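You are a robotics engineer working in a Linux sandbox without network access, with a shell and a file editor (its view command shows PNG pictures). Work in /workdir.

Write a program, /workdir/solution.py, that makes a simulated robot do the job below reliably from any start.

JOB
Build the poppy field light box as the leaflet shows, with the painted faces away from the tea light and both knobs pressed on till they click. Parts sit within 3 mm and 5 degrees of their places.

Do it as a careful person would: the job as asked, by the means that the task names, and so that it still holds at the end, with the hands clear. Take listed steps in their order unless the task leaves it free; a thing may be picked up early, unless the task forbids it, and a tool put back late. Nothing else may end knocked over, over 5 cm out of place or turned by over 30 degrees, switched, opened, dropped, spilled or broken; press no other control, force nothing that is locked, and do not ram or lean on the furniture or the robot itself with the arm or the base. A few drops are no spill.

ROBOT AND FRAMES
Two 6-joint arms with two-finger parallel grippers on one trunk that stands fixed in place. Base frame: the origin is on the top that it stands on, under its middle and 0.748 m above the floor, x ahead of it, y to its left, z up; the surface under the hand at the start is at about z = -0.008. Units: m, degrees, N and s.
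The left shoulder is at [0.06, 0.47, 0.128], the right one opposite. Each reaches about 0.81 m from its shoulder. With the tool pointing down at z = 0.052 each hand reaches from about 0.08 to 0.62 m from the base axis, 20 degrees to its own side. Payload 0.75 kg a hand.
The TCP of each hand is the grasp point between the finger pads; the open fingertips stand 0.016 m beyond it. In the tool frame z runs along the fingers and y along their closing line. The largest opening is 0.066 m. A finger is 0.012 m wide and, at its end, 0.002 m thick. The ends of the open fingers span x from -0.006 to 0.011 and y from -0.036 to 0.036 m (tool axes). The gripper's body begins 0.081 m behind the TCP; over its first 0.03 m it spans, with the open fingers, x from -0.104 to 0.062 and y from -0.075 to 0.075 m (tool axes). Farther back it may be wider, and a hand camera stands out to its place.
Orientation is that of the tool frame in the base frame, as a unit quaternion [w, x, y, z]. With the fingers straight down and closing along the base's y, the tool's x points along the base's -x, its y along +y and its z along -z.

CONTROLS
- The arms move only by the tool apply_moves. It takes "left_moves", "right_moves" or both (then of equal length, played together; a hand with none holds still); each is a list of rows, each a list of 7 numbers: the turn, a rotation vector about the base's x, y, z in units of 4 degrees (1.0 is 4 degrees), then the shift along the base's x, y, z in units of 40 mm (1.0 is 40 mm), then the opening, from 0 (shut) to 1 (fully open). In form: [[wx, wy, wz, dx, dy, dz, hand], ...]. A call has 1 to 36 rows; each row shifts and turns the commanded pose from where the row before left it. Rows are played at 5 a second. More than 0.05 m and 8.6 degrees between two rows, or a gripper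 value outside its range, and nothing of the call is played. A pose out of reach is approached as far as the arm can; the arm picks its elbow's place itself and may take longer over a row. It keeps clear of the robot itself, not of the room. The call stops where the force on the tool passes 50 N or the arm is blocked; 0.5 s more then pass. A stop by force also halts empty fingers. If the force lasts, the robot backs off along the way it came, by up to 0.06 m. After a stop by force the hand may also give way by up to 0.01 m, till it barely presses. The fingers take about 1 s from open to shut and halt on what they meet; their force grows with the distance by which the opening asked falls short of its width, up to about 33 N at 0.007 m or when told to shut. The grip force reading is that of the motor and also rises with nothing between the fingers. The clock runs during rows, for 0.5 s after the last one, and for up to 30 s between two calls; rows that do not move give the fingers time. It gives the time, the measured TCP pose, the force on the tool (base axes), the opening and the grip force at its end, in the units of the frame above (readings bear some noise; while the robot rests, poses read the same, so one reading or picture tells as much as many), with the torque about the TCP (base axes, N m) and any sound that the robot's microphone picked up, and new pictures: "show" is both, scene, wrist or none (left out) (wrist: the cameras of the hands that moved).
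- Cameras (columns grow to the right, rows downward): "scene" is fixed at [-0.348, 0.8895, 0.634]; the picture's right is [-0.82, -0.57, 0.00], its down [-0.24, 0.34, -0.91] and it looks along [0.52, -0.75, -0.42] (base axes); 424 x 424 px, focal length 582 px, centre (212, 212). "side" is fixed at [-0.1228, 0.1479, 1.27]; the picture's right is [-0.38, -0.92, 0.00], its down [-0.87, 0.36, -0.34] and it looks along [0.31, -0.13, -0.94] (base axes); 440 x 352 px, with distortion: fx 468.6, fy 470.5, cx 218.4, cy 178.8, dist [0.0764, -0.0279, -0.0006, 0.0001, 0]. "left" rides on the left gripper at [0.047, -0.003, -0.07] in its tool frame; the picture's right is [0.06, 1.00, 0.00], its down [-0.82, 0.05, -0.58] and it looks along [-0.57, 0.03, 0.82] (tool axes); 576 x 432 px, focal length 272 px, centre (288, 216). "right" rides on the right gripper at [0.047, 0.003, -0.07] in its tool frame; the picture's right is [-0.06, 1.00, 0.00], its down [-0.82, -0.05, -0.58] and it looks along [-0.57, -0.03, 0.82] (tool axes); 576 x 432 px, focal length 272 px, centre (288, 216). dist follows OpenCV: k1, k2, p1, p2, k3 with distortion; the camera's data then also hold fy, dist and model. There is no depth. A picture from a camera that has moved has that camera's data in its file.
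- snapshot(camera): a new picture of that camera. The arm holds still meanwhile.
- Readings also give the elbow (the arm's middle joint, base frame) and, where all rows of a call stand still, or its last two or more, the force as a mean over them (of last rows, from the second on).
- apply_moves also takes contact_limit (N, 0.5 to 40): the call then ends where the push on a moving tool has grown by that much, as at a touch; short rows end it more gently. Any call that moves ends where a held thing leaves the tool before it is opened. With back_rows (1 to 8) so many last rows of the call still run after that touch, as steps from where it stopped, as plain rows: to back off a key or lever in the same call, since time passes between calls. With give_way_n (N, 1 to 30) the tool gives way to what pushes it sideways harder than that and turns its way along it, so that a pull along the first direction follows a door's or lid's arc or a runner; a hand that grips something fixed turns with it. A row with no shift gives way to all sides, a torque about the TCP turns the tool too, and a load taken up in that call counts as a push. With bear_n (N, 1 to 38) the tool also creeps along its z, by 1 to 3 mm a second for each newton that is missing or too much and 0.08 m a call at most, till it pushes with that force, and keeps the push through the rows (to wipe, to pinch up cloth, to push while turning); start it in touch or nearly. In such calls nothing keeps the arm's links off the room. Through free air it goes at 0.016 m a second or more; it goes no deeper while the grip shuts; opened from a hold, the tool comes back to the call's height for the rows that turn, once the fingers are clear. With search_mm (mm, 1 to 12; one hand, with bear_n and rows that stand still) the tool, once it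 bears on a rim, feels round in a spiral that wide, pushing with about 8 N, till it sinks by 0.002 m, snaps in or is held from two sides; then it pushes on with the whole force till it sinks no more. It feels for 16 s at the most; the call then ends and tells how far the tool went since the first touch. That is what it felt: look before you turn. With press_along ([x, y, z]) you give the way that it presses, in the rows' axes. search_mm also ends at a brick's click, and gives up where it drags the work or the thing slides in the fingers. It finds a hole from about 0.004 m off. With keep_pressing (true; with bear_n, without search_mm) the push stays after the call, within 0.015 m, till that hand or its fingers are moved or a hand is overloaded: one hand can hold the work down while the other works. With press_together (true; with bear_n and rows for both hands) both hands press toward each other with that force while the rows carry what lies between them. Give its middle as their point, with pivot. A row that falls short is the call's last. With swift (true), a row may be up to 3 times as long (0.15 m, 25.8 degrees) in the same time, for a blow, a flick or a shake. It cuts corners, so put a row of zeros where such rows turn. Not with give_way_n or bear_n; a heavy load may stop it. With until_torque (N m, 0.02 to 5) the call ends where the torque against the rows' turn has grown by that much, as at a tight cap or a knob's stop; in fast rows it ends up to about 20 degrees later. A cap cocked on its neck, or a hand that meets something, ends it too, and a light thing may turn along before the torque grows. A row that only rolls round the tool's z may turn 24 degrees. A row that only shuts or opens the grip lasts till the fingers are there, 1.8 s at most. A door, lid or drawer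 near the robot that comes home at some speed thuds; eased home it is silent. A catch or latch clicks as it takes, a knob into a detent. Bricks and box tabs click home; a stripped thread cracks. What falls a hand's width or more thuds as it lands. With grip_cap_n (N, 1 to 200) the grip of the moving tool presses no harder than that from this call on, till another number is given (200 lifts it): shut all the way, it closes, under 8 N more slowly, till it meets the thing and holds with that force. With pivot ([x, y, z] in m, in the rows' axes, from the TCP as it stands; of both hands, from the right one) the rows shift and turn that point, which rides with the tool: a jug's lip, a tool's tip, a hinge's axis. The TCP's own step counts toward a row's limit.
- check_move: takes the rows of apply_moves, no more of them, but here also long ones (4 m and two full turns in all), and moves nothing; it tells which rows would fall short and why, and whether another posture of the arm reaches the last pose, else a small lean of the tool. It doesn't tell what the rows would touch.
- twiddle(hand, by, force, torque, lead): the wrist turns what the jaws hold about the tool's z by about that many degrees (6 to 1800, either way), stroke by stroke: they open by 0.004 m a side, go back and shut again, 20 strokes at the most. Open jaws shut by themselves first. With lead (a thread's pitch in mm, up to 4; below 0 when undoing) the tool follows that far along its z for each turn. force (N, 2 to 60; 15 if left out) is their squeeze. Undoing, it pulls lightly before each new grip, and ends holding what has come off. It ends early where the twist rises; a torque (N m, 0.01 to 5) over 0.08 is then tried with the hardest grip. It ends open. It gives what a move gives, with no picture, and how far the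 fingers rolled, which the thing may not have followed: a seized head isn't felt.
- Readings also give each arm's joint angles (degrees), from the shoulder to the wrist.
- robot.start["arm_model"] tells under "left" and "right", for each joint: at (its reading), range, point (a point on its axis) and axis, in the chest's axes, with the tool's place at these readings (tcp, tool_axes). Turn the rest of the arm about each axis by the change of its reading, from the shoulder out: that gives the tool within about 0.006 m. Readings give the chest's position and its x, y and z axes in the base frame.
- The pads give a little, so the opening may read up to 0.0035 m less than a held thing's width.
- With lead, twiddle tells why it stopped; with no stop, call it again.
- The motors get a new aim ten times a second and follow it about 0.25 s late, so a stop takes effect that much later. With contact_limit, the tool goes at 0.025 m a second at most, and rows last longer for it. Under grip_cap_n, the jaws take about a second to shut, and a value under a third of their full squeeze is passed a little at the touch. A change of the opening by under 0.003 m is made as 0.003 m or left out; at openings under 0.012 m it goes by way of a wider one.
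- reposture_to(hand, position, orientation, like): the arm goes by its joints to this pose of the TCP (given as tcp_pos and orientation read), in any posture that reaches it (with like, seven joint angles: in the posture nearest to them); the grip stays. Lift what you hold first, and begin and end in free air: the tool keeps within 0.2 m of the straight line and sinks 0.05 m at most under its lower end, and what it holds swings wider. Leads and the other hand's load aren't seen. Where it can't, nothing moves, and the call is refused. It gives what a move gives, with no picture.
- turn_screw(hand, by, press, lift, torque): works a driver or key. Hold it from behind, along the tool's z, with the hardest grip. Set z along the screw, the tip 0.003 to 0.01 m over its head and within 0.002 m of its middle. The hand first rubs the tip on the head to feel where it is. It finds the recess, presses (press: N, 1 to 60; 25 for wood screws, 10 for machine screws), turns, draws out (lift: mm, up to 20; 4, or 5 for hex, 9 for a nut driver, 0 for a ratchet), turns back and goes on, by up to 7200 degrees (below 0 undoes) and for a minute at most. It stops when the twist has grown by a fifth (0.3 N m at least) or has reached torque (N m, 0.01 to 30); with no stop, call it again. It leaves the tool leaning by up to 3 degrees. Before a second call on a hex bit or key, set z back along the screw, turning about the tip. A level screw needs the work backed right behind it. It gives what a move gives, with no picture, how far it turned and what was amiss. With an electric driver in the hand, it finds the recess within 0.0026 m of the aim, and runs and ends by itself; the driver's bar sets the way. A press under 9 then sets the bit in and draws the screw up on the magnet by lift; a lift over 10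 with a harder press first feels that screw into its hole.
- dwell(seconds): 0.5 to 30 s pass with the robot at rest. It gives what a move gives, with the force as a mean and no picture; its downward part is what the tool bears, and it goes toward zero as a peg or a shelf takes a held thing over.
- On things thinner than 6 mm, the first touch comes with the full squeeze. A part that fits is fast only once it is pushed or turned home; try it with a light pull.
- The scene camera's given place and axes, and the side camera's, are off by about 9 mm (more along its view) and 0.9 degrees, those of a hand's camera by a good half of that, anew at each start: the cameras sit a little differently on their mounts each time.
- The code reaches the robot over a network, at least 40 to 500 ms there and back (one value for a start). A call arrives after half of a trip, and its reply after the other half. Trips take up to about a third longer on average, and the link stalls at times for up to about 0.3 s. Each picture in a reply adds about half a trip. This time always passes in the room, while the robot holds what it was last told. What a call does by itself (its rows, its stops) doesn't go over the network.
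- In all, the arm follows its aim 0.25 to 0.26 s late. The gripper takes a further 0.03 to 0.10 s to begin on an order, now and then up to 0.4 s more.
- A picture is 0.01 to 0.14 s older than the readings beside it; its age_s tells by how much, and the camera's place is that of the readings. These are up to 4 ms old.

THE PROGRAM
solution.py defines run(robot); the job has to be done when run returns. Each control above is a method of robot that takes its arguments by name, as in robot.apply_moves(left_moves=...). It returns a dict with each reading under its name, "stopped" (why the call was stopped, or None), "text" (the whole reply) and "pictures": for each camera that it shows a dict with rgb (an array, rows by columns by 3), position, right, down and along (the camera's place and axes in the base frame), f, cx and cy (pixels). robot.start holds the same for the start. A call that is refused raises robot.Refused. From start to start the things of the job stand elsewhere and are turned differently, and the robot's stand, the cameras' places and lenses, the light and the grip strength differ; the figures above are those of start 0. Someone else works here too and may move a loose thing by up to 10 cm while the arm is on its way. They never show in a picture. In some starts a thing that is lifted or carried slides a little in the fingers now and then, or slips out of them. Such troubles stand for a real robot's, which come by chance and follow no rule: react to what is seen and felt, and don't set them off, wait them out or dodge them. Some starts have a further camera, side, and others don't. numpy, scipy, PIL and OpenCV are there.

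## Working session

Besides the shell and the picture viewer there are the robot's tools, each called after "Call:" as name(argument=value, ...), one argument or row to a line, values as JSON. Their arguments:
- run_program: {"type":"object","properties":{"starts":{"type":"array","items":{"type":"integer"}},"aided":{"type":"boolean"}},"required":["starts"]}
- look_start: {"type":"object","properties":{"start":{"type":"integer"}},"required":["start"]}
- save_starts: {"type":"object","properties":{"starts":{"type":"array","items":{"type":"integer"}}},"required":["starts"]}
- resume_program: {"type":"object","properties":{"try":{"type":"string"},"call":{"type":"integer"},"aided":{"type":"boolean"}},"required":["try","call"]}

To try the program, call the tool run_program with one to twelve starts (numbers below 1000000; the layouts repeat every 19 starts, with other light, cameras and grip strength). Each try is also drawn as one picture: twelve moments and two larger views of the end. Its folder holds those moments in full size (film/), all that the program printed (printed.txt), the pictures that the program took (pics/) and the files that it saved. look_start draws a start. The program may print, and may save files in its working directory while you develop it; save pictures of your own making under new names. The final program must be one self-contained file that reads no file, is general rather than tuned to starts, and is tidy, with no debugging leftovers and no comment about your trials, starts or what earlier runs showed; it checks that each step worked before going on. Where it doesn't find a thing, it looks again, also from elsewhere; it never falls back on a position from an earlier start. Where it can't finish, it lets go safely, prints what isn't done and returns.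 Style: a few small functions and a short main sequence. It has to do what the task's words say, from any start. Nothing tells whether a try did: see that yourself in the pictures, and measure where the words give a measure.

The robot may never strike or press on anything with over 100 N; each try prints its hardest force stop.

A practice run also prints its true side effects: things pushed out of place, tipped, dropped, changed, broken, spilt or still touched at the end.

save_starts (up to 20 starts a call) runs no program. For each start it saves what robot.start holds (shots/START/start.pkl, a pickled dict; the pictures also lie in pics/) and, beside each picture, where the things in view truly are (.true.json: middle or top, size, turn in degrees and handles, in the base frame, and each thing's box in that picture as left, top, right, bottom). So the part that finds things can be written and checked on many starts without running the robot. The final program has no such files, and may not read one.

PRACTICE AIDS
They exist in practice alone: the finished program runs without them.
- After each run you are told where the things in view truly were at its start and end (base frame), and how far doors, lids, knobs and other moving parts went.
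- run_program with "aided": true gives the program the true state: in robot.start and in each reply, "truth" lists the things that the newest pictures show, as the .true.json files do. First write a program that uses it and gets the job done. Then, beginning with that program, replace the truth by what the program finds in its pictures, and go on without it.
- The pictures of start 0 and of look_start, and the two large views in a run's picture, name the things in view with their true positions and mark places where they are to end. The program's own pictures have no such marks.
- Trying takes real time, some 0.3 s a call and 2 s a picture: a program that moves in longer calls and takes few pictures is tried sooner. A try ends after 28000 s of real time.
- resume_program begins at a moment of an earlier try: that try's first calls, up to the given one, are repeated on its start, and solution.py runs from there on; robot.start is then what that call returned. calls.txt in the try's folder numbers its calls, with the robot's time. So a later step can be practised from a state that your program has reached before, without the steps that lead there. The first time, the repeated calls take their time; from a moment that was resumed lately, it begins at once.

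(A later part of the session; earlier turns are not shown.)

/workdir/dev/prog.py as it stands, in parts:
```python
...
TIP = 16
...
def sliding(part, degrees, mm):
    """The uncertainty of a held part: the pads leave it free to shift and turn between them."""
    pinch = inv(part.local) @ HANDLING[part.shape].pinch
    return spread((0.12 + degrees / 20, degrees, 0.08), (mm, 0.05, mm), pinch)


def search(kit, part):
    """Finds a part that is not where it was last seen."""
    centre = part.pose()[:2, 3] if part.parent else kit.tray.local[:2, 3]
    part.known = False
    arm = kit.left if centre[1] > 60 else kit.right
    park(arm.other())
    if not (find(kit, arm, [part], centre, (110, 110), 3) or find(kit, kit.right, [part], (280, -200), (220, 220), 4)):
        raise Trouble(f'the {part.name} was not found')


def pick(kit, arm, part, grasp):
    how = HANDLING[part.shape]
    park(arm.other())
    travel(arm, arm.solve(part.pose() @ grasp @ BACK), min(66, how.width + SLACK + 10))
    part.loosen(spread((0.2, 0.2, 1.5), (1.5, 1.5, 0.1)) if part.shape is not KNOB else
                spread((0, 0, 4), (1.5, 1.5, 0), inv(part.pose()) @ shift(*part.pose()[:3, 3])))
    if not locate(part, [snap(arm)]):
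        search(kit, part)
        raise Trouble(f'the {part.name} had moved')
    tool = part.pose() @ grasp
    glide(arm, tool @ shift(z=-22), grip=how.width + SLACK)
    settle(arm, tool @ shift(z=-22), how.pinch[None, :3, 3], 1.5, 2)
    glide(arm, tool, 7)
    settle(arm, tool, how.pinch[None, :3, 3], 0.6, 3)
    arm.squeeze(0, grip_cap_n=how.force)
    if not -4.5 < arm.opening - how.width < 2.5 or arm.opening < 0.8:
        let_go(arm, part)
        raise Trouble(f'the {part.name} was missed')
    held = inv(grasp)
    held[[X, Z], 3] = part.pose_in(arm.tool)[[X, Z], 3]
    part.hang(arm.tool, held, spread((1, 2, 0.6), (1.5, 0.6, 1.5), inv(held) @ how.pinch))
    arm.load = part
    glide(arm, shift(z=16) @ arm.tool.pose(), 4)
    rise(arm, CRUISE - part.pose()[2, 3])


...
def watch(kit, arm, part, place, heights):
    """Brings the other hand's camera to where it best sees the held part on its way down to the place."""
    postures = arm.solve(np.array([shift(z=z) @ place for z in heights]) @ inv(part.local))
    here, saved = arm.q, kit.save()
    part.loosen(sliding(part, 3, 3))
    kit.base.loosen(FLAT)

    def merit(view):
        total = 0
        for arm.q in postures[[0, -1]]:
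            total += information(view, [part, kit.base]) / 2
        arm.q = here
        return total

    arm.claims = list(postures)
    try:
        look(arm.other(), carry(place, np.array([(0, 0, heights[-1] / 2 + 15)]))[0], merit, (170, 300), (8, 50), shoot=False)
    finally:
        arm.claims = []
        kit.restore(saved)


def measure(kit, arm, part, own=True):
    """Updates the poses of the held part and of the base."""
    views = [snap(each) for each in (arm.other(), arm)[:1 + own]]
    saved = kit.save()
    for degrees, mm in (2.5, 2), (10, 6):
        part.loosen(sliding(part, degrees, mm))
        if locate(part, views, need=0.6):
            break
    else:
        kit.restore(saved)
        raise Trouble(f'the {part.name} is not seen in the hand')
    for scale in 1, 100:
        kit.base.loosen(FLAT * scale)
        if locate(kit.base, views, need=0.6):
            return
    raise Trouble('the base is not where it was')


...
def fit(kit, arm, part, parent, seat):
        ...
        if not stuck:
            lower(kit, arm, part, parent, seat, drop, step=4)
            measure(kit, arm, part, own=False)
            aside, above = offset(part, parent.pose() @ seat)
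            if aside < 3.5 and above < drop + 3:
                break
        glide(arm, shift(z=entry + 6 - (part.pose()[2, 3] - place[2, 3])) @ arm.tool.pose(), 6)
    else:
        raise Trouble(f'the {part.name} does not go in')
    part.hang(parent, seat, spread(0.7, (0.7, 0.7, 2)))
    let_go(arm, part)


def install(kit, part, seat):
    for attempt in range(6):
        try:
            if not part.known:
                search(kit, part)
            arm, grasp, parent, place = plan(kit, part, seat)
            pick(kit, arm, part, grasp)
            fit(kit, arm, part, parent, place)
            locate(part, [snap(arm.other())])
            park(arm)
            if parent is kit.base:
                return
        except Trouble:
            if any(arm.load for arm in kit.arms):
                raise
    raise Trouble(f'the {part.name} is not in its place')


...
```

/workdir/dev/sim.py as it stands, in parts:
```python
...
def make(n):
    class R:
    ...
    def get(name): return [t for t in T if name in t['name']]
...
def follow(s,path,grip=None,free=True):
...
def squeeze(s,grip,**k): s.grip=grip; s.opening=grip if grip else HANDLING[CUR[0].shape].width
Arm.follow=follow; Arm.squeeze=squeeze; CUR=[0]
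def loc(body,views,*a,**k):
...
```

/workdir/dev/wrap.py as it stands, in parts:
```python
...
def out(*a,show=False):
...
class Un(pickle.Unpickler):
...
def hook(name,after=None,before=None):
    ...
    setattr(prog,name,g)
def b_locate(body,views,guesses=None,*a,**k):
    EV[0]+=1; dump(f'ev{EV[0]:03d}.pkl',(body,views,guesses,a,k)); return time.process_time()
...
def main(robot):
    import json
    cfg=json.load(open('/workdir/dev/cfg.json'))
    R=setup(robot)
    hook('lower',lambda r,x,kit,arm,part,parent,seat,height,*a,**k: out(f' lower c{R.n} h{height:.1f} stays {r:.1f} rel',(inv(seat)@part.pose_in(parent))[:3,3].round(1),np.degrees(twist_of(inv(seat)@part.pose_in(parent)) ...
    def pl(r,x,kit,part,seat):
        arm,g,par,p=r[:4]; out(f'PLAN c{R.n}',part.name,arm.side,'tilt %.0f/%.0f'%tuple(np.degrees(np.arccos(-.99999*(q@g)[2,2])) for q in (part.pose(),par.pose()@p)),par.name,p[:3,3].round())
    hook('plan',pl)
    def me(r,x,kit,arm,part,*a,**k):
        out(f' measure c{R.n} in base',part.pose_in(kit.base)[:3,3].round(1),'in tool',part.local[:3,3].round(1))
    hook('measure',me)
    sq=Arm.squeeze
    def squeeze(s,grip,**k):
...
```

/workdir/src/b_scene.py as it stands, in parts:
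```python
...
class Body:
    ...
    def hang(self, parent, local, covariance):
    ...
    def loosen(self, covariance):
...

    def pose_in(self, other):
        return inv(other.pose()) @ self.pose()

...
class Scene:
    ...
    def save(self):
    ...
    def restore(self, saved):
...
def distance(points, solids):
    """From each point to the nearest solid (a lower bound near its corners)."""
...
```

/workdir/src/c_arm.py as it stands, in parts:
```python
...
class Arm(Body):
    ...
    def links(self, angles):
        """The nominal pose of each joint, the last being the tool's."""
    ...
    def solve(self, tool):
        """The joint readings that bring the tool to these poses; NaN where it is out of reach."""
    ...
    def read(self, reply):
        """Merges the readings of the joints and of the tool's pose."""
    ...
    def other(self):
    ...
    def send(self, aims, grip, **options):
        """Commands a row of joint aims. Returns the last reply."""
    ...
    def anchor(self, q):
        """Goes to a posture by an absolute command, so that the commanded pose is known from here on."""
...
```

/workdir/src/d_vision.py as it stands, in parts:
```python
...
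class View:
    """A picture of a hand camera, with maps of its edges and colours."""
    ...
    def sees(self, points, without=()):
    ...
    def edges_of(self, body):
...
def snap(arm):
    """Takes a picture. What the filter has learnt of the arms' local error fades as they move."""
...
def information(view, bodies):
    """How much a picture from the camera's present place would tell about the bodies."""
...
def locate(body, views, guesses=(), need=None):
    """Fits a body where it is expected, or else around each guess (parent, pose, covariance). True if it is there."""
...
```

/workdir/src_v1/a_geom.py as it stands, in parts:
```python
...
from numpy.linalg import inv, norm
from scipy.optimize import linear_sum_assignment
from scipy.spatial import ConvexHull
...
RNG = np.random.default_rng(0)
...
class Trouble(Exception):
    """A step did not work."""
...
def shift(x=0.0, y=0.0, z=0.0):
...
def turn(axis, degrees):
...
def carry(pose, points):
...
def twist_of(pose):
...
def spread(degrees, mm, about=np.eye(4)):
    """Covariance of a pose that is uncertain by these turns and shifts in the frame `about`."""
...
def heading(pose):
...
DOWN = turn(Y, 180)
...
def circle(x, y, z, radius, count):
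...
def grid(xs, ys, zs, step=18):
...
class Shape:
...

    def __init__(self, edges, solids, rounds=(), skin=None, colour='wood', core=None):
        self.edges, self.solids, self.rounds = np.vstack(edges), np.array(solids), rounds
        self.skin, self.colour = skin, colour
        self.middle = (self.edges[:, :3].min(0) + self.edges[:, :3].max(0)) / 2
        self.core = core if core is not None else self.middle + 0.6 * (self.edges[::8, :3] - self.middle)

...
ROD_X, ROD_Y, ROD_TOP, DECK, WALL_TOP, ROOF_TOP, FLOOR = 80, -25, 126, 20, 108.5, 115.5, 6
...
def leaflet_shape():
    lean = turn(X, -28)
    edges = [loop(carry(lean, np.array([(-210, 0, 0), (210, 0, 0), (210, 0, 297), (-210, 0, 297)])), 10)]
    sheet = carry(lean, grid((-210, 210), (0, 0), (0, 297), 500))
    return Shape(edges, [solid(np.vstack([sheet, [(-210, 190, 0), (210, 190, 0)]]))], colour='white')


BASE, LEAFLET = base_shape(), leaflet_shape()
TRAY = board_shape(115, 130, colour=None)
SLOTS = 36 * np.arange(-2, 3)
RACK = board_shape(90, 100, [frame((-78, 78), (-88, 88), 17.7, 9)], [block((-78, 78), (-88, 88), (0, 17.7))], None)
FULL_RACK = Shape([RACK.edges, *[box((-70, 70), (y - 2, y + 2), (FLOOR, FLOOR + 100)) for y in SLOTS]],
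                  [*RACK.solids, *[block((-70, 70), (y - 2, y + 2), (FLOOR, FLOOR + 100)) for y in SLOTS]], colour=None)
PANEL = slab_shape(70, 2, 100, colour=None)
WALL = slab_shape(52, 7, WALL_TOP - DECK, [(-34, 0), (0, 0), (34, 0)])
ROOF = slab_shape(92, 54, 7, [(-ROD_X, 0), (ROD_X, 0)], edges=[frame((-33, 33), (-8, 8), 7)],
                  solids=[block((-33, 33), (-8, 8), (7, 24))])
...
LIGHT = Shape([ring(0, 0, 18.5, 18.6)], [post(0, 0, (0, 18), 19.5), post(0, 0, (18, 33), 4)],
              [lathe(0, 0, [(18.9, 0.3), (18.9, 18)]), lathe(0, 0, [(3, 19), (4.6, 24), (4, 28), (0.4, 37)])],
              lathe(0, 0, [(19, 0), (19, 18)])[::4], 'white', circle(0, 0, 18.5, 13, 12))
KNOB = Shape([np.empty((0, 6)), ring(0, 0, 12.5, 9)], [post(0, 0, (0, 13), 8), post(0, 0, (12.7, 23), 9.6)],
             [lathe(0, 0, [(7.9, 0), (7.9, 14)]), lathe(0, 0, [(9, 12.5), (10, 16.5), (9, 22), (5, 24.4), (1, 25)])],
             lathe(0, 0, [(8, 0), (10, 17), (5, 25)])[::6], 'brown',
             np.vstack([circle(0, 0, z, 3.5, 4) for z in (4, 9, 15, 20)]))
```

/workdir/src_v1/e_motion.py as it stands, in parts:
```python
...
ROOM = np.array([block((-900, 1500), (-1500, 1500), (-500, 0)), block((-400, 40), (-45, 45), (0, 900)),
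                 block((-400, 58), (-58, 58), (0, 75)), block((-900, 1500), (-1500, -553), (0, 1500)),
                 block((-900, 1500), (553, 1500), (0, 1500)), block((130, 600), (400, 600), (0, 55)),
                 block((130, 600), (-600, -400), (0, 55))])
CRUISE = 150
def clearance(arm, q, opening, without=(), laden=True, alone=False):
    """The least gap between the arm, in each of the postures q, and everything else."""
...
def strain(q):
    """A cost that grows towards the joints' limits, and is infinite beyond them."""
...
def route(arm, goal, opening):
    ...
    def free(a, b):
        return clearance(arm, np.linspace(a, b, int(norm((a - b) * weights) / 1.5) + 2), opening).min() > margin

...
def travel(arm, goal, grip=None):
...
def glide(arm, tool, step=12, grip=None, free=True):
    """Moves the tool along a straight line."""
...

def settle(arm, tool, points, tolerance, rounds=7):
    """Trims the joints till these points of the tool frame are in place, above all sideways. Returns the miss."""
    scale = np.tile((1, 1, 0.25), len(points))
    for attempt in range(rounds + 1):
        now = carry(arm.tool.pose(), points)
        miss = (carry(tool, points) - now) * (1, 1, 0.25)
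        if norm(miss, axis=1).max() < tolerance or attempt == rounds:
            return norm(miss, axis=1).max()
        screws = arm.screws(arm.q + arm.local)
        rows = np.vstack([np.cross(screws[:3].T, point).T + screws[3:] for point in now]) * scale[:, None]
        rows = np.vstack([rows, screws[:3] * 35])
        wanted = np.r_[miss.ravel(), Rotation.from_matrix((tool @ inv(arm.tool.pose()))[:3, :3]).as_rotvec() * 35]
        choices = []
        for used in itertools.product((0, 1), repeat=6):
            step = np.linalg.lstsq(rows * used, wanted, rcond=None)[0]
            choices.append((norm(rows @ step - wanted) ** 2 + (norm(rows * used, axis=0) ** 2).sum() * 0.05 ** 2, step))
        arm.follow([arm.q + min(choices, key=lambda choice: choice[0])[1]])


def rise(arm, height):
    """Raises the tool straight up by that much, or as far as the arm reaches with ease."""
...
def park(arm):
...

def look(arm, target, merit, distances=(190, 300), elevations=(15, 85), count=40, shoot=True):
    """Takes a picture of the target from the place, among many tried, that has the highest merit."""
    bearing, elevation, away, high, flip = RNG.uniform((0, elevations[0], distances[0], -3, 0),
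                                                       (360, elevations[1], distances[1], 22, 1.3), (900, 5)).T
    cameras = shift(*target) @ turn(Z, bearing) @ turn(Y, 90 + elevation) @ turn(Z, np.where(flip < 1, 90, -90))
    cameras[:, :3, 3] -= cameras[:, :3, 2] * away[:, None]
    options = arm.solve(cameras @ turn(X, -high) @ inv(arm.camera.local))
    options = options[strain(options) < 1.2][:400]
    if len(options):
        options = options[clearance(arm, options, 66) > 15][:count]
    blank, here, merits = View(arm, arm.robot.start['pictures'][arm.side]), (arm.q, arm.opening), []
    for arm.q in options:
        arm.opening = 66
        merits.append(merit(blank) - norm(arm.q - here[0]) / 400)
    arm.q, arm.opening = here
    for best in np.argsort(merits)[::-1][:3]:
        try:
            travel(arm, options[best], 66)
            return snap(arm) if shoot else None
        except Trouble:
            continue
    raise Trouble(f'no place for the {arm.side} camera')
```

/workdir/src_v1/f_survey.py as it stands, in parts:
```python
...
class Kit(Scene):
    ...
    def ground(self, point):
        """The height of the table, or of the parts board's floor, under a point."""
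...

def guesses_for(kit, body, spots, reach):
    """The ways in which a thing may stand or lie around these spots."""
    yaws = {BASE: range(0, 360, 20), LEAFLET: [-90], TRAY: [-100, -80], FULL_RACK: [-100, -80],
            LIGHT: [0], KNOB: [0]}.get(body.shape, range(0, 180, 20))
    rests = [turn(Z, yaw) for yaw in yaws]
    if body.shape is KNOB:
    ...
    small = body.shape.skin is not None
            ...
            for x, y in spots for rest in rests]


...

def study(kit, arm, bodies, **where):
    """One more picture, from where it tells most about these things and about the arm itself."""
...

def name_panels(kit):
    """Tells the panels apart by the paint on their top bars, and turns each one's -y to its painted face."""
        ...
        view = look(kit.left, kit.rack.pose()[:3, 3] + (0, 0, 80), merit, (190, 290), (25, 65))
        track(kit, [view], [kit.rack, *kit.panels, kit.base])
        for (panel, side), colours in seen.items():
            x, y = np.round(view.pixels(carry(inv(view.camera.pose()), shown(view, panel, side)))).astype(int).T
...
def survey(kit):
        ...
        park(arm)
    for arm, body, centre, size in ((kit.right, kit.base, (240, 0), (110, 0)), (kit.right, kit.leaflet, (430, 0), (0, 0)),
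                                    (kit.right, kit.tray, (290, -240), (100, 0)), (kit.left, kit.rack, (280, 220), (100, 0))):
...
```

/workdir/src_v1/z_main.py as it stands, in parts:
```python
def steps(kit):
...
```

```bash
cd /workdir && python - <<'EOF'
def sub(fn, a, b, n=1):
    s=open(fn).read(); assert s.count(a)>=1, (fn,a); open(fn,'w').write(s.replace(a,b) if n==0 else s.replace(a,b,n))
f='src/a_geom.py'
sub(f,"""    def __init__(self, edges, solids, rounds=(), skin=None, colour='wood', core=None):
""","""    def __init__(self, edges, solids, rounds=(), skin=None, colour='wood', core=None, need=0.65):
""")
sub(f,"self.skin, self.colour = skin, colour","self.skin, self.colour, self.need = skin, colour, need")
sub(f,"colour='white')\n\n\nBASE","colour='white', need=0.5)\n\n\nBASE")
sub(f,"'white', circle(0, 0, 18.5, 13, 12))","'white', circle(0, 0, 18.5, 13, 12), 0.5)")
sub(f,"for z in (4, 9, 15, 20)]))","for z in (4, 9, 15, 20)]), 0.55)")
f='src/f_survey.py'
s=open(f).read()
a=s.index('def guesses_for'); b=s.index('def study')
s=s[:a]+'''def guesses_for(kit, body, centre, size):
    """The ways in which a thing may stand or lie in a region."""
    yaws = {BASE: range(0, 360, 20), LEAFLET: [-90], TRAY: [-100, -80], FULL_RACK: [-100, -80],
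            LIGHT: [0], KNOB: [0]}.get(body.shape, range(0, 180, 20))
    small = body.shape.skin is not None
    rests = [turn(Z, yaw) for yaw in (yaws if small or not body.known else heading(body.local) + np.arange(-40, 41, 20))]
    if body.shape is KNOB:
        rests += [turn(Z, yaw) @ shift(-12, 0, 8) @ turn(Y, 83.2) for yaw in range(0, 360, 30)]
    return [(kit.table, shift(*place[:2], kit.ground(place) * small) @ rest,
             spread((0, 0, 9), (35, 35, 0), inv(rest) @ shift(z=rest[2, 3])))
            for place in region(centre, size, 110) for rest in rests]


def region(centre, size, step):
    return grid(*[(c - s / 2, c + s / 2) for c, s in zip(centre, np.ones(2) * size)], (0, 0), step)


def spot(kit, body, view, centre, size):
    """Searches one picture for a thing, and sets it down on what lies under it."""
    if not locate(body, [view], guesses_for(kit, body, centre, size), body.shape.need + 0.1 * body.known):
        return False
    if body.shape.skin is not None:
        lift = kit.ground(body.middle()) - round(carry(body.local, body.shape.skin)[:, 2].min() / FLOOR) * FLOOR
        if lift:
            body.known = False
            return locate(body, [view], [(kit.table, shift(z=lift) @ body.local, resting(body, 3, 5))])
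    return True


def resting(body, degrees, mm):
    """The uncertainty of a thing that may have been pushed along the table."""
    return spread((0, 0, degrees), (mm, mm, 0), inv(body.pose()) @ shift(*body.middle()))


def track(kit, views, bodies):
    """Refits those of the big things that the pictures show well, and searches them for one that has gone."""
    for body in bodies:
        shown = body.known and sum(len(view.edges_of(body)) for view in views)
        if shown > 40 and not locate(body, views) and shown > 120:
            spot(kit, body, views[0], body.local[:2, 3], 110)


def find(kit, arm, bodies, centre, size, looks=4):
    """Looks over a region, from a new side each time, till all these things are found."""
    cover = region(centre, np.add(size, 100), 25) + (0, 0, 10)
    fresh = np.ones(len(cover))
    for _ in range(looks):
        view = look(arm, (*centre, 20), lambda view: 12 * fresh @ view.sees(cover) / fresh.sum(), (260, 380), (45, 85))
        fresh[view.sees(cover)] *= 0.4
        track(kit, [view], [kit.base, kit.tray, kit.rack])
        for body in bodies:
            if not body.known:
                spot(kit, body, view, centre, size)
        if all(body.known for body in bodies):
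            return True
    return False


'''+s[b:]
a=s.index('def study'); b=s.index('def name_panels')
s=s[:a]+'''def study(kit, arm, bodies):
    """One more picture, from where it tells most about these things and about the arm itself."""
    track(kit, [look(arm, bodies[0].middle(), lambda view: information(view, bodies))], bodies)


'''+s[b:]
s=s.replace("""        track(kit, [view], [kit.rack, *kit.panels, kit.base])
""","""        track(kit, [view], [kit.rack, kit.base])
        for panel in kit.panels:
            locate(panel, [view])
""")
a=s.index('    for arm, body, centre, size in')
s=s[:a]+'''    for arm, body, centre, size, studies in (
            (kit.right, kit.base, (240, 0), (110, 0), [[kit.base]] * 2),
            (kit.right, kit.leaflet, (430, 0), 0, []),
            (kit.right, kit.tray, (290, -240), (100, 0), [[kit.tray, kit.base]] * 2),
            (kit.left, kit.rack, (280, 220), (100, 0), [[kit.rack, kit.base]] * 2 + [[kit.base]])):
        park(arm.other())
        if not (find(kit, arm, [body], centre, size) or find(kit, arm, [body], centre, np.add(size, 110))):
            raise Trouble(f'the {body.name} was not found')
        for bodies in studies:
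            study(kit, arm, bodies)
    kit.rack.shape = RACK
    for panel, y in zip(kit.panels, SLOTS):
        panel.hang(kit.rack, shift(0, y, FLOOR), spread(0.3, 0.3))
        panel.known = True
    name_panels(kit)
    park(kit.left)
    find(kit, kit.right, [kit.roof, *kit.walls, kit.light, *kit.knobs], kit.tray.local[:2, 3], 110, 3)
    kit.unseen = []
    park(kit.right)
'''
open(f,'w').write(s)
sub('src/b_scene.py','''    def pose_in(self, other):''','''    def middle(self):
        return carry(self.pose(), self.shape.middle[None])[0]

    def pose_in(self, other):''')
f='src/e_motion.py'
s=open(f).read()
a=s.index('def look')
s=s[:a]+'''def viewpoints(arm, target, distances, elevations):
    """Free postures, drawn at random, in which the arm's camera faces the target."""
    bearing, elevation, away, high, flip = RNG.uniform((0, elevations[0], distances[0], -3, 0),
                                                       (360, elevations[1], distances[1], 22, 1.3), (900, 5)).T
    cameras = shift(*target) @ turn(Z, bearing) @ turn(Y, 90 + elevation) @ turn(Z, np.where(flip < 1, 90, -90))
    cameras[:, :3, 3] -= cameras[:, :3, 2] * away[:, None]
    options = arm.solve(cameras @ turn(X, -high) @ inv(arm.camera.local))
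    options = options[strain(options) < 1.2][:400]
    return list(options[clearance(arm, options, 66) > 15]) if len(options) else []


def look(arm, target, merit, distances=(190, 300), elevations=(15, 85), shoot=True):
    """Takes a picture of the target from the place, among many tried, that has the highest merit."""
    options = []
    for wider in range(8):
        if len(options) < 25:
            options += viewpoints(arm, target, np.add(distances, (0, 25 * wider)), np.add(elevations, (0, 4 * wider)))
    blank, here, merits = View(arm, arm.robot.start['pictures'][arm.side]), (arm.q, arm.opening), []
    for arm.q in options[:40]:
        arm.opening = 66
        merits.append(merit(blank) - norm(arm.q - here[0]) / 400)
    arm.q, arm.opening = here
    for best in np.argsort(merits)[::-1][:4]:
        try:
            travel(arm, options[best], 66)
            return snap(arm) if shoot else None
        except Trouble:
            continue
    raise Trouble(f'no place for the {arm.side} camera')
'''
s=s.replace("def settle(arm, tool, points, tolerance, rounds=7):","def settle(arm, tool, points, tolerance, rounds=4):")
s=s.replace("    scale = np.tile((1, 1, 0.25), len(points))\n","    weights = 1, 1, 0.4\n").replace("* (1, 1, 0.25)","* weights").replace("* scale[:, None]","* np.tile(weights, len(now))[:, None]")
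open(f,'w').write(s)
EOF
cat > src/g_job.py <<'EOF'


# ---------------------------------------------------------------- planning

class Handling:
    """How a kind of part is held and fitted. `way` leads from over its seat into it, in stages that are checked."""

    def __init__(self, width, height, depth, entry, way, sides=(0, 180), offsets=(0,), symmetric=True, force=200):
        self.width, self.entry, self.way, self.drop = width, entry, way, way[-1][-1][2, 3]
        self.sides, self.symmetric, self.force = np.array(sides), symmetric, force
        ways = list(itertools.product(offsets, range(-70, 71, 10)))
        self.grasps = turn(Z, self.sides)[:, None] @ np.array(
            [shift(x, 0, height) @ turn(Y, tilt) @ DOWN @ shift(z=depth - TIP) for x, tilt in ways])
        self.costs = np.array([(x / 40) ** 2 for x, _ in ways])
        self.pinch = shift(z=TIP - depth)


def down(*heights):
    return [shift(z=z) for z in heights]


def corner_first(x, z):
    return shift(70 + x, 0, z) @ turn(Y, 3) @ shift(-70)


ROUND = range(0, 360, 20)
HANDLING = {
    LIGHT: Handling(38, 14, 5, 6, [down(10), down(0)], ROUND, force=6),
    PANEL: Handling(4, 95, 11, 12, [[corner_first(-1.6, 16)], [corner_first(-1.6, 8.3), corner_first(1.7, 8.3),
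                                                                shift(1.3, 0, 6), shift(z=0.3)]],
                    offsets=(0, -20, 20, -40, 40), symmetric=False),
    WALL: Handling(14, 84.5, 5.5, 106, [down(110), down(99), down(75, 50, 30, 14), down(6.5)],
                   offsets=(-10, 10, -30, 30)),
    ROOF: Handling(16, 17, 6, 17.5, [down(21.5), down(11), down(0.5)], offsets=(0, -15, 15)),
    KNOB: Handling(20, 16.5, 5.5, 10.5, [down(14.5), down(4)], ROUND),
}
BACK, SLACK = shift(z=-55), 16


def holds(arm, part, pose, lift, slack):
    """The cost of each grasp of the part at this pose, with room to back off and to lift; infinite if it fails."""
    how = HANDLING[part.shape]
    tools = pose @ how.grasps
    postures = arm.solve(np.array([tools, shift(z=lift) @ tools, tools @ BACK]))
    tilt = np.degrees(np.arccos(-tools[..., 2, 2].clip(-1, 1)))
    costs = strain(postures[:2]).sum(0) + strain(postures[2]) / 4 + (tilt / 35) ** 2 + how.costs
    costs += np.where(np.isfinite(strain(arm.solve(shift(z=max(lift, CRUISE - pose[2, 3])) @ tools))), 0, 1)
    costs[abs(tools[..., 2, 1]) > 0.2] = np.inf
    able = np.isfinite(costs)
    if able.any():
        gaps = clearance(arm, postures[:, able], how.width + slack, [part], laden=False, alone=True).min(0)
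        costs[able] += np.where(gaps > -0.5, np.exp(-gaps / 2) / (4 if part.shape is WALL else 1), np.inf)
    return costs


def pickings(arm, part, pose):
    return holds(arm, part, pose, 30, SLACK)


def best_way(part, starts, ends):
    """The cheapest grasp that suits both poses: its cost, the grasp, and the part's turn at the end."""
    how = HANDLING[part.shape]
    costs = starts + (ends.min(0) if how.symmetric else ends)
    side, way = np.unravel_index(costs.argmin(), costs.shape)
    end_side = ends[:, way].argmin() if how.symmetric else side
    return costs[side, way], how.grasps[side, way], turn(Z, how.sides[end_side] - how.sides[side])


def free_spots(kit, part):
    """Places where the part can stand on its own, clear of everything."""
    solids = np.concatenate([kit.solids([part]), ROOM[1:] @ inv(kit.table.pose())])
    spots = [shift(x, y, kit.ground((x, y, 0))) @ turn(Z, yaw) for x, y, _ in grid((100, 420), (-330, 110), (0, 0), 20)
             for yaw in ((0,) if part.shape is KNOB else (0, 45, 90, 135))]
    spots = [(kit.table, pose) for pose in spots]
    if part.shape is KNOB:
        spots += [(kit.roof, shift(x, y, 7)) for x in (-50, 0, 50) for y in (-35, 35)]
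    foot = part.shape.skin[part.shape.skin[:, 2] < 20] * (1.1, 1.1, 0) + (0, 0, 0.1)
    foot = np.vstack([foot, foot * (1.25, 1.25, 1) + (0, 0, 1)])
    return [(parent, pose) for parent, pose in spots
            if distance(carry(parent.pose() @ pose, foot), solids).min() > 0
            and distance(carry(parent.pose() @ pose @ shift(z=16), part.shape.skin), solids).min() > 14]


def plan(kit, part, seat):
    """Chooses the hand, the grasp and the next place: the seat, or a free spot from which the seat is reached."""
    how = HANDLING[part.shape]
    goal = kit.base.pose() @ seat
    starts = {arm: pickings(arm, part, part.pose()) for arm in kit.arms}
    ends = {arm: holds(arm, part, shift(z=how.drop + 3) @ goal, how.entry - how.drop + 8, 6) for arm in kit.arms}
    options = []
    for arm in kit.arms:
        cost, grasp, spin = best_way(part, starts[arm], ends[arm])
        options.append((cost, arm, grasp, kit.base, seat @ spin))
    if min(option[0] for option in options) > 5 and part.shape in (WALL, KNOB):
        spots = free_spots(kit, part)
        ease = [sum(strain(arm.solve(parent.pose() @ pose @ how.grasps)).min().clip(0, 9) for arm in kit.arms
                    if np.isfinite(starts[arm].min()) or np.isfinite(ends[arm].min())) + RNG.random() * 2
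                for parent, pose in spots]
        for parent, pose in [spots[i] for i in np.argsort(ease)[:25]]:
            there = {arm: pickings(arm, part, parent.pose() @ pose) for arm in kit.arms}
            onward = min(best_way(part, there[arm], ends[arm])[0] for arm in kit.arms)
            for arm in kit.arms:
                cost, grasp, spin = best_way(part, starts[arm], there[arm])
                options.append((cost + onward + 2, arm, grasp, parent, pose @ spin))
    cost, *choice = min(options, key=lambda option: option[0])
    if not np.isfinite(cost):
        raise Trouble(f'no way to take the {part.name} to its place')
    return choice
EOF
cat > src/h_handle.py <<'EOF'


# ---------------------------------------------------------------- handling

def sliding(part, degrees, mm):
    """The uncertainty of a held part: the pads leave it free to shift and turn between them."""
    pinch = inv(part.local) @ HANDLING[part.shape].pinch
    return spread((0.12 + degrees / 20, degrees, 0.08), (mm, 0.05, mm), pinch)


def search(kit, part):
    """Finds a thing that is not where it was last seen."""
    centre = part.pose()[:2, 3] if part.parent else kit.tray.local[:2, 3]
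    part.known = False
    near, far = (kit.left, kit.right) if centre[1] > 60 else (kit.right, kit.left)
    for arm, middle, size in (near, centre, 110), (kit.right, (280, -200), 220), (far, (280, 0), 220):
        if not (arm.load or part.known):
            if not arm.other().load:
                park(arm.other())
            find(kit, arm, [part], middle, size, 3)
    if not part.known:
        raise Trouble(f'the {part.name} was not found')


def pick(kit, arm, part, grasp):
    how = HANDLING[part.shape]
    park(arm.other())
    travel(arm, arm.solve(part.pose() @ grasp @ BACK), min(66, how.width + SLACK + 10))
    part.loosen(resting(part, 4, 1.5) if part.parent is kit.table else spread(1, 1))
    if not locate(part, [snap(arm)]):
        part.known = part.parent is kit.rack
        raise Trouble(f'the {part.name} has moved')
    tool = part.pose() @ grasp
    glide(arm, tool @ shift(z=-22), grip=how.width + SLACK)
    settle(arm, tool @ shift(z=-22), how.pinch[None, :3, 3], 1.5, 2)
    glide(arm, tool, 7)
    settle(arm, tool, how.pinch[None, :3, 3], 0.7, 3)
    arm.squeeze(0, grip_cap_n=how.force)
    if not -4.5 < arm.opening - how.width < 2.5 or arm.opening < 0.8:
        let_go(arm, part)
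        raise Trouble(f'the {part.name} was missed')
    held = inv(grasp)
    held[[X, Z], 3] = part.pose_in(arm.tool)[[X, Z], 3]
    part.hang(arm.tool, held, spread((1, 2, 0.6), (1.5, 0.6, 1.5), inv(held) @ how.pinch))
    arm.load = part
    glide(arm, shift(z=16) @ arm.tool.pose(), 4)
    rise(arm, CRUISE - part.pose()[2, 3])


def let_go(arm, part):
    arm.load = None
    arm.squeeze(HANDLING[part.shape].width + 7)
    glide(arm, arm.tool.pose() @ shift(z=-25), 6)
    glide(arm, arm.tool.pose() @ shift(z=-30))


def watch(kit, arm, part, place, heights):
    """Brings the other hand's camera to where it best sees the held part on its way down to the place."""
    postures = arm.solve(np.array(down(*heights)) @ place @ inv(part.local))
    here, saved = arm.q, kit.save()
    part.loosen(sliding(part, 3, 3))
    kit.base.loosen(resting(kit.base, 1, 2))

    def merit(view):
        total = 0
        for arm.q in postures[[0, -1]]:
            total += information(view, [part, kit.base]) / 2
        arm.q = here
        return total

    arm.claims = list(postures)
    try:
        look(arm.other(), place[:3, 3] + (0, 0, heights[-1] / 2 + 15), merit, (170, 300), (8, 50), shoot=False)
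    finally:
        arm.claims = []
        kit.restore(saved)


def check_base(kit, views):
    """Updates the base's pose; a base that has been moved is found again."""
    for degrees, mm in (0.25, 0.4), (2.5, 4):
        kit.base.loosen(resting(kit.base, degrees, mm))
        if locate(kit.base, views) or sum(len(view.edges_of(kit.base)) for view in views) < 40:
            return
    if not spot(kit, kit.base, views[0], kit.base.local[:2, 3], 110):
        kit.base.known = False
    raise Trouble('the base has moved')


def measure(kit, arm, part, own=False):
    """Updates the poses of the base and of the held part."""
    views = [snap(each) for each in (arm.other(), arm)[:1 + own]]
    check_base(kit, views)
    saved = kit.save()
    for degrees, mm in (2.5, 2), (10, 6):
        part.loosen(sliding(part, degrees, mm))
        if locate(part, views):
            return
    kit.restore(saved)
    raise Trouble(f'the {part.name} is not seen in the hand')


def offset(part, place):
    """How far the part's foot is from the place, at the most: sideways and upwards."""
    pose = inv(place) @ part.pose()
    if part.shape in (LIGHT, KNOB):
        pose = pose @ turn(Z, -heading(pose))
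    foot = part.shape.skin[part.shape.skin[:, 2] == 0]
    misses = carry(pose, foot) - foot
    return norm(misses[:, :2], axis=1).max(), misses[:, 2].max()


def lower(arm, part, place, tolerance=None):
    """Brings the held part to the place: trimmed to the tolerance where it is free, else slowly."""
    tool = place @ inv(part.local)
    glide(arm, tool, 8 if tolerance else 3.5, free=bool(tolerance))
    if tolerance:
        reach = part.shape.skin[:, 0].max() * (part.shape not in (LIGHT, KNOB))
        settle(arm, tool, carry(part.local, np.array([(-reach, 0, 0), (reach, 0, 0)])), tolerance)


def enter(kit, arm, part, parent, seat, way):
    """Leads the held part along its way into the seat. False as soon as it is seen to catch."""
    lower(arm, part, shift(z=2) @ parent.pose() @ seat @ way[0][0], 1.2)
    measure(kit, arm, part, own=True)
    lower(arm, part, parent.pose() @ seat @ way[0][0], 0.5)
    for stage in way[1:]:
        for pose in stage:
            lower(arm, part, parent.pose() @ seat @ pose, 1 if 12 < pose[2, 3] < 90 else None)
        measure(kit, arm, part)
        aside, above = offset(part, parent.pose() @ seat @ stage[-1])
        if aside > 3 or above > 3:
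            return False
    return True


def fit(kit, arm, part, parent, seat):
    """Lowers the held part into its seat, or onto a free spot, and lets go."""
    way = HANDLING[part.shape].way if parent in (kit.base, kit.rack) else [down(7), down(0.3)]
    place, hover = parent.pose() @ seat, way[0][0][2, 3]
    heights = np.linspace(hover + 4, max(hover + 16, CRUISE - place[2, 3]), 12)
    postures = arm.solve(np.array(down(*heights)) @ place @ inv(part.local))
    top = np.isfinite(strain(postures)).cumsum().argmax()
    travel(arm, postures[top])
    watch(kit, arm, part, place, np.linspace(way[-1][-1][2, 3], heights[top], 6))
    measure(kit, arm, part)
    for _ in range(5):
        if enter(kit, arm, part, parent, seat, way):
            part.hang(parent, seat, spread(1, (0.7, 0.7, 3)))
            return let_go(arm, part)
        glide(arm, shift(z=hover + 3 - (part.pose()[2, 3] - place[2, 3])) @ arm.tool.pose(), 6)
    raise Trouble(f'the {part.name} does not go in')


def press(kit, part, point, force):
    """Presses straight down on a point of the part with the tips of the shut fingers. True if something clicks."""
    tips = shift(*carry(part.pose(), np.array([point]))[0])
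    tools = np.array([tips @ turn(Z, bearing) @ turn(Y, tilt) @ turn(Z, roll) @ DOWN @ shift(z=-TIP)
                      for tilt in (0, 8, 16, 24, 32) for bearing in ROUND for roll in range(0, 360, 45)])
    options = []
    for arm in kit.arms:
        postures = arm.solve(np.array(down(0, 35))[:, None] @ tools)
        costs = strain(postures).sum(0) + 12 * (1 + tools[:, 2, 2])
        options += [(costs[i], arm, tools[i]) for i in np.argsort(costs)[:60]
                    if np.isfinite(costs[i]) and clearance(arm, postures[:, i], 0, [part], alone=True).min() > 2]
    if not options:
        raise Trouble(f'no way to press the {part.name}')
    _, arm, tool = min(options, key=lambda option: option[0])
    park(arm.other())
    travel(arm, arm.solve(shift(z=35) @ tool), 0)
    check_base(kit, [snap(arm)])
    tool = shift(*carry(part.pose(), np.array([point]))[0] - tips[:3, 3]) @ tool
    glide(arm, shift(z=4) @ tool, 6)
    settle(arm, shift(z=4) @ tool, np.array([(0, 0, TIP)]), 0.7)
    reply = arm.send([arm.aim] * 10, 0, bear_n=force, press_along=[0, 0, -1])
    arm.send(arm.solve(np.array(down(*range(4, 50, 5))) @ arm.parent.local @ arm.links(arm.aim + arm.local)[-1]), 0)
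    arm.anchor(arm.solve(shift(z=35) @ tool))
    park(arm)
    return 'click' in reply['text']


def inspect(kit, part, seat, view=None):
    """Measures a part that has been let go over its seat. Returns its offset."""
    for arm in kit.arms * 2:
        if view is None:
            park(arm.other())
            view = look(arm, part.middle(), lambda view: information(view, [part, kit.base]), (160, 280), (8, 70))
        check_base(kit, [view])
        if len(view.edges_of(part)) > 25 and locate(part, [view]):
            return offset(part, kit.base.pose() @ seat)
        view = None
    part.known = False
    raise Trouble(f'the {part.name} is not seen in its place')


def install(kit, part, seat):
    for attempt in range(8):
        try:
            if not kit.base.known:
                search(kit, kit.base)
            if not part.known:
                search(kit, part)
            if not any(arm.load for arm in kit.arms):
                arm, grasp, parent, place = plan(kit, part, seat)
                pick(kit, arm, part, grasp)
            fit(kit, arm, part, parent, place)
            if parent is not kit.base:
                locate(part, [snap(arm.other())])
                park(arm)
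                continue
            aside, above = inspect(kit, part, place, snap(arm.other()))
            park(arm)
            if part.shape is KNOB:
                for force in 20, 36:
                    if press(kit, part, (0, 0, 25), force):
                        break
                part.loosen(spread(1, (0.5, 0.5, 3)))
                inspect(kit, part, place)
            return
        except Trouble:
            for each in kit.arms:
                if each.load:
                    each.squeeze(0)
                    if each.opening < HANDLING[part.shape].width * 0.4:
                        raise
                    rise(each, CRUISE - part.pose()[2, 3])
    raise Trouble(f'the {part.name} is not in its place')
EOF
python - <<'EOF'
import re
f='/workdir/dev/wrap.py'; s=open(f).read()
a=s.index("    hook('lower'"); b=s.index("    def pl(")
s=s[:a]+"""    def lo(r,x,arm,part,place,tol=None):
        d=inv(place)@part.pose(); out(f' lower c{R.n} z{(inv(arm.scene.base.pose())@place)[2,3]:.1f} err',d[:3,3].round(1),np.degrees(twist_of(d)[:3]).round(1))
    hook('lower',lo)
    hook('offset',lambda r,x,part,place: out(f' OFFSET c{R.n} {part.name} aside {r[0]:.1f} above {r[1]:.1f}'))
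    hook('press',lambda r,x,kit,part,point,force: out(f' PRESS c{R.n} {part.name} {force} click {r}'))
"""+s[b:]
s=s.replace("b_locate(body,views,guesses=None,","b_locate(body,views,guesses=(),")
open(f,'w').write(s)
f='/workdir/dev/sim.py'; s=open(f).read()
s=s.replace("Arm.follow=follow;","Arm.send=lambda s,aims,grip,**k:{'text':'click'}\nArm.anchor=lambda s,q:follow(s,[q])\nArm.follow=follow;")
open(f,'w').write(s)
EOF
sed -i 's/^from scipy.optimize/from scipy.optimize/' src/a_geom.py; sed -i '/^FLAT = /d' src/f_survey.py; dev/build.sh; cd dev; (timeout 550 python sim.py 0 1 2 3 4 5 6 7 8 9 > o1.txt 2>&1 & timeout 550 python sim.py 10 11 12 13 14 15 16 17 18 > o2.txt 2>&1; wait); cat o1.txt o2.txt
```

```text
0: tea :r10/10 blue:l0/0 purp:l0/0 yell:l0/0 red:l10/10 gree:l0/0 side:r0/0>[120  30] side:l0/0 side:r0/0 roof:r0/0 knob:r33/50 knob:r0/0 79s
1: tea :r0/0 blue:l0/0 purp:l0/0 yell:l0/0 red:l0/0 gree:l10/10 side:r0/0>[320 -50] side:l20/20 side:r0/0 roof:r0/0 knob:r33/50 knob:r10/10 100s
2: tea :r0/0 blue:l20/20 purp:l10/10 yell:l20/20 red:l40/40 gree:r40/40 side:r0/0 side:r10/10 roof:r10/10 [ no way to take the knob to its place ] [ no way to take the knob to its place ] [ no way to take the knob to its place ] [ no way to take the knob to its place ] [ no way to take the knob to its place ] [ no way to take the knob to its place ] [ no way to take the knob to its place ] [ no way to take the knob to its place ] [ the knob is not in its place ] FAILED97s
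3: tea :r0/0 blue:l0/0 purp:l0/0 yell:l0/0 red:l10/10 gree:l0/0 side:r10/10>[320 -10] side:l10/10 side:r10/10 roof:r10/10 knob:r0/0 knob:r10/10 68s
4: tea :r0/0 blue:l0/0 purp:l0/0 yell:l0/0 red:l10/10 gree:l0/0 side:r20/20 side:r30/30 roof:r10/10 knob:r13/70 knob:r43/40 [ no way to press the knob ] knob:r10/10 [ no way to press the knob ] knob:r10/10 [ no way to press the knob ] knob:r10/10 [ no way to press the knob ] knob:r10/10 [ no way to press the knob ] knob:r10/10 [ no way to press the knob ] knob:r10/10 [ no way to press the knob ] knob:r10/10 [ no way to press the knob ] [ the knob is not in its place ] FAILED121s
5: tea :r0/0 blue:l10/10 purp:l10/10 yell:l10/10 red:l10/10 gree:l20/20 side:r0/0>[160 -30] side:l0/0 side:r0/0 roof:r10/10 knob:r30/30 knob:r0/0 81s
6: tea :r0/0 blue:l0/0 10: tea :r0/0 blue:l10/10 purp:l0/0 yell:l0/0 red:l10/10 gree:l0/0 side:r10/10>[320 -10] side:l10/10 side:r0/0 roof:r0/0 knob:r20/20 knob:r13/70 78s
11: tea :r10/10 blue:l0/0 purp:l0/0 yell:l0/0 red:l10/10 gree:l0/0 side:r0/0>[140 -10] side:l0/0 side:r0/0 roof:r10/10 knob:r33/50 knob:r0/0 102s
12: tea :r10/10 blue:l10/10 purp:l10/10 yell:l0/0 red:l10/10 gree:l10/10 side:r0/0>[120 -10] side:l0/0 side:r0/0 roof:r10/10 knob:r20/20 knob:r13/70 65s
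13: tea :r0/0 blue:l10/10 purp:l0/0 yell:l0/0 red:l10/10 gree:l0/0 side:r30/30 side:r10/10 roof:r20/20 knob:r33/50 [ no way to take the knob to its place ] [ no way to take the knob to its place ] [ no way to take the knob to its place ] [ no way to take the knob to its place ] [ no way to take the knob to its place ] [ no way to take the knob to its place ] [ no way to take the knob to its place ] [ no way to take the knob to its place ] [ the knob is not in its place ] FAILED97s
14: tea :r10/10 blue:l10/10 purp:l0/0 yell:l0/0 red:l10/10 gree:l0/0 side:r0/0>[120 -30] side:l0/0 side:r0/0 roof:r10/10 knob:r33/50 knob:r43/40 98s
15: tea :r0/0 blue:l10/10 purp:l10/10 yell:l0/0 red:l0/0 gree:l0/0 side:r0/0>[120  10] side:l0/0 side:r0/0 roof:r0/0 knob:r20/20 knob:r13/70 72s
16: tea :r10/10 blue:l10/10 purp:l10/10 yell:l10/10 red:l0/0 gree:l0/0 side:r0/0>[160  30] 
```

```bash
cd /workdir/dev; awk '/== start/{printf "\n%s: ",$3} /knob|grooved|tea/{sub(/^ +/,""); gsub(/dark wooden |electric tea |grooved /,""); split($0,a,"]"); printf "%s]%s | ", a[1], substr(a[3],1,index(a[3],"[")-1)}' survey.txt | cut -c1-220
cat > t1.py <<'EOF'
from sim import *
def finish_box(kit,upto=9):
    for part,seat in list(steps(kit))[:upto]: part.hang(kit.base,seat,spread(.1,.1))
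for n in (2,13,4):
    kit=make(n); finish_box(kit)
    for part,seat in list(steps(kit))[9:]:
        how=HANDLING[KNOB]; goal=kit.base.pose()@seat
        print(n,'knob',part.pose()[:3,3].round(),part.pose()[:3,2].round(2),'goal',goal[:3,3].round())
        for arm in kit.arms:
            s=pickings(arm,part,part.pose()); e=holds(arm,part,shift(z=how.drop+3)@goal,how.entry-how.drop+8,6)
            print('  ',arm.side,'start',s.min(0).round(1),'\n       end',e.min(0).round(1))
EOF
python t1.py
```

```text
0: knob [0.33, -0.295, 0.01] -88.0 0  | knob [0.353, -0.217, 0.007] 97.0 83  | light [0.389, -0.266, 0.016] -88.0 0  | base [0.262, 0.016, 0.055] -85.0 0  | 
1: knob [0.251, -0.263, 0.006] 105.0 83  | knob [0.263, -0.325, 0.009] -97.0 0  | light [0.326, -0.306, 0.015] -97.0 0  | base [0.19, 0.002, 0.053] -97.0 0  | 
2: knob [0.305, -0.311, 0.013] -173.0 83  | knob [0.312, -0.349, 0.016] -96.0 0  | light [0.358, -0.299, 0.022] -61.0 0  | base [0.262, -0.038, 0.061] 0.0 0  | 
3: knob [0.311, -0.276, 0.016] -89.0 0  | knob [0.312, -0.33, 0.016] -89.0 0  | light [0.371, -0.302, 0.022] -89.0 0  | base [0.181, -0.006, 0.061] 169.0 0  | 
4: knob [0.26, -0.25, 0.007] 112.0 83  | knob [0.266, -0.289, 0.007] 160.0 83  | light [0.338, -0.289, 0.016] 30.0 0  | base [0.184, 0.004, 0.055] -167.0 0  | 
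5: knob [0.333, -0.307, 0.013] -90.0 0  | knob [0.333, -0.253, 0.013] -90.0 0  | light [0.393, -0.28, 0.019] -90.0 0  | base [0.315, 0.007, 0.057] 88.0 0  | 
6: knob [0.29, -0.335, 0.013] -91.0 0  | knob [0.29, -0.281, 0.013] -91.0 0  | light [0.36, -0.268, 0.019] -98.0 0  | base [0.164, -0.016, 0.057] 11.0 0  | 
7: knob [0.273, -0.229, 0.006] -176.0 83  | knob [0.294, -0.297, 0.009] -88.0 0  | light [0.343, -0.285, 0.015] -173.0 0  | base [0.224, 0.042, 0.053] -13.0 0  | 
8: knob [0.372, -0.281, 0.013] -84.0 0  | knob [0.377, -0.335, 0.013] -84.0 0  | light [0.434, -0.302, 0.019] -84.0 0  | base [0.294, -0.021, 0.057] -85.0 0  | 
9: knob [0.285, -0.324, 0.012] 53.0 83  | knob [0.309, -0.283, 0.012] -109.0 82  | light [0.364, -0.275, 0.021] -86.0 0  | base [0.226, 0.017, 0.06] -83.0 0  | 
10: knob [0.293, -0.256, 0.016] -87.0 0  | knob [0.308, -0.325, 0.013] 32.0 83  | light [0.364, -0.246, 0.022] -72.0 0  | base [0.217, 0.009, 0.06] -90.0 0  | 
11: knob [0.314, -0.312, 0.013] -95.0 0  | knob [0.346, -0.239, 0.01] 85.0 83  | light [0.376, -0.291, 0.019] -95.0 0  | base [0.295, 0.038, 0.057] -98.0 0  | 
12: knob [0.304, -0.292, 0.006] -129.0 83  | knob [0.312, -0.231, 0.009] -84.0 0  | light [0.378, -0.223, 0.015] 0.0 0  | base [0.271, 0.036, 0.053] -95.0 0  | 
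13: knob [0.265, -0.317, 0.01] -149.0 82  | knob [0.331, -0.325, 0.01] 22.0 83  | light [0.324, -0.27, 0.019] 46.0 0  | base [0.272, 0.019, 0.058] -173.0 0  | 
14: knob [0.326, -0.209, 0.013] 110.0 83  | knob [0.327, -0.303, 0.013] -4.0 83  | light [0.376, -0.293, 0.022] -166.0 0  | base [0.279, 0.036, 0.061] -101.0 0  | 
15: knob [0.37, -0.285, 0.015] -95.0 0  | knob [0.385, -0.356, 0.012] -22.0 83  | light [0.422, -0.276, 0.021] 158.0 0  | base [0.249, -0.006, 0.059] -108.0 0  | 
16: knob [0.398, -0.252, 0.014] -84.0 0  | knob [0.403, -0.305, 0.014] -84.0 0  | light [0.474, -0.292, 0.02] -74.0 0  | base [0.308, 0.006, 0.059] -84.0 0  | 
17: knob [0.355, -0.36, 0.012] -110.0 83  | knob [0.356, -0.301, 0.015] -89.0 0  | light [0.417, -0.327, 0.021] -89.0 0  | base [0.293, -0.039, 0.059] -95.0 0  | 
18: knob [0.319, -0.248, 0.014] -87.0 0  | knob [0.322, -0.302, 0.014] -87.0 0  | light [0.393, -0.304, 0.02] 162.0 0  | base [0.291, 0.004, 0.059] -3.0 0  | 
2 knob [ 317. -310.   12.] [-0.99 -0.12  0.12] goal [182. -63. 114.]
   left start [inf inf inf inf inf inf inf inf inf inf inf inf inf inf inf] 
       end [4.1 3.  2.  1.3 0.7 0.3 0.1 inf 0.1 0.3 0.7 1.3 2.  3.  4.1]
   right start [inf inf inf inf inf inf inf inf inf inf inf inf inf inf inf] 
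       end [4.  3.  2.  1.3 0.7 0.3 0.1 0.  0.1 0.3 0.7 1.3 2.  3.  4. ]
2 knob [ 312. -349.    4.] [0. 0. 1.] goal [342. -63. 114.]
   left start [inf inf inf inf inf inf inf inf inf inf inf inf inf inf inf] 
       end [4.  2.9 2.  1.3 0.7 0.4 inf inf inf 1.1 0.7 1.3 2.  2.9 4. ]
   right start [inf inf 2.1 1.3 0.7 0.3 0.1 0.3 0.1 0.3 0.7 1.3 2.2 inf inf] 
       end [4.  2.9 2.  1.3 0.7 0.3 0.1 0.  0.1 0.3 0.7 1.3 2.  2.9 4. ]
13 knob [ 320. -329.    9.] [0.92 0.37 0.12] goal [348.  54. 110.]
   left start [inf inf inf inf inf inf inf inf inf inf inf inf inf inf inf] 
       end [4.  2.9 2.  1.3 0.7 0.3 0.1 0.  0.1 0.3 0.7 1.3 2.  2.9 4. ]
   right start [0.8 1.1 1.7 2.7 inf inf inf inf inf inf inf inf inf inf inf] 
       end [4.  2.9 2.  1.3 0.7 0.3 inf inf inf 0.5 0.7 1.3 2.  2.9 4. ]
13 knob [ 275. -311.    9.] [-0.85 -0.51  0.12] goal [190.  34. 110.]
   left start [inf inf inf inf inf inf inf inf inf inf inf inf inf inf inf] 
       end [4.4 3.  2.  1.3 0.7 0.3 0.1 0.  0.1 0.3 0.7 1.3 2.  3.  4.4]
   right start [inf inf inf inf inf inf inf inf inf inf inf inf inf inf inf] 
       end [4.  3.  2.  1.3 0.7 0.3 0.1 0.2 0.1 0.3 0.7 1.3 2.  3.  4. ]
4 knob [ 277. -293.    6.] [-0.93  0.34  0.12] goal [256.  46. 108.]
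   left start [inf inf inf inf inf inf inf inf inf inf inf inf inf inf inf] 
       end [4.  2.9 2.  1.3 0.7 0.3 0.1 0.  0.1 0.3 0.7 1.3 2.  2.9 4. ]
   right start [2.4 inf inf inf inf inf inf inf inf inf inf inf inf inf 2.4] 
       end [4.  2.9 2.  1.3 0.7 0.3 0.1 inf 0.1 0.3 0.7 1.3 2.  2.9 4. ]
4 knob [ 264. -261.    6.] [-0.37  0.92  0.12] goal [100.  10. 108.]
   left start [inf inf inf inf inf inf inf inf inf inf inf inf inf inf inf] 
       end [inf 3.  2.  1.3 0.7 0.4 inf 1.  0.1 0.3 0.7 1.3 2.  3.  inf]
   right start [0.3 0.7 1.2 1.9 inf inf inf inf inf inf 2.9 1.9 1.2 0.7 0.3] 
       end [4.  3.  2.  1.3 0.7 0.5 inf 1.  0.1 0.3 0.7 1.3 2.  3.  4. ]
```

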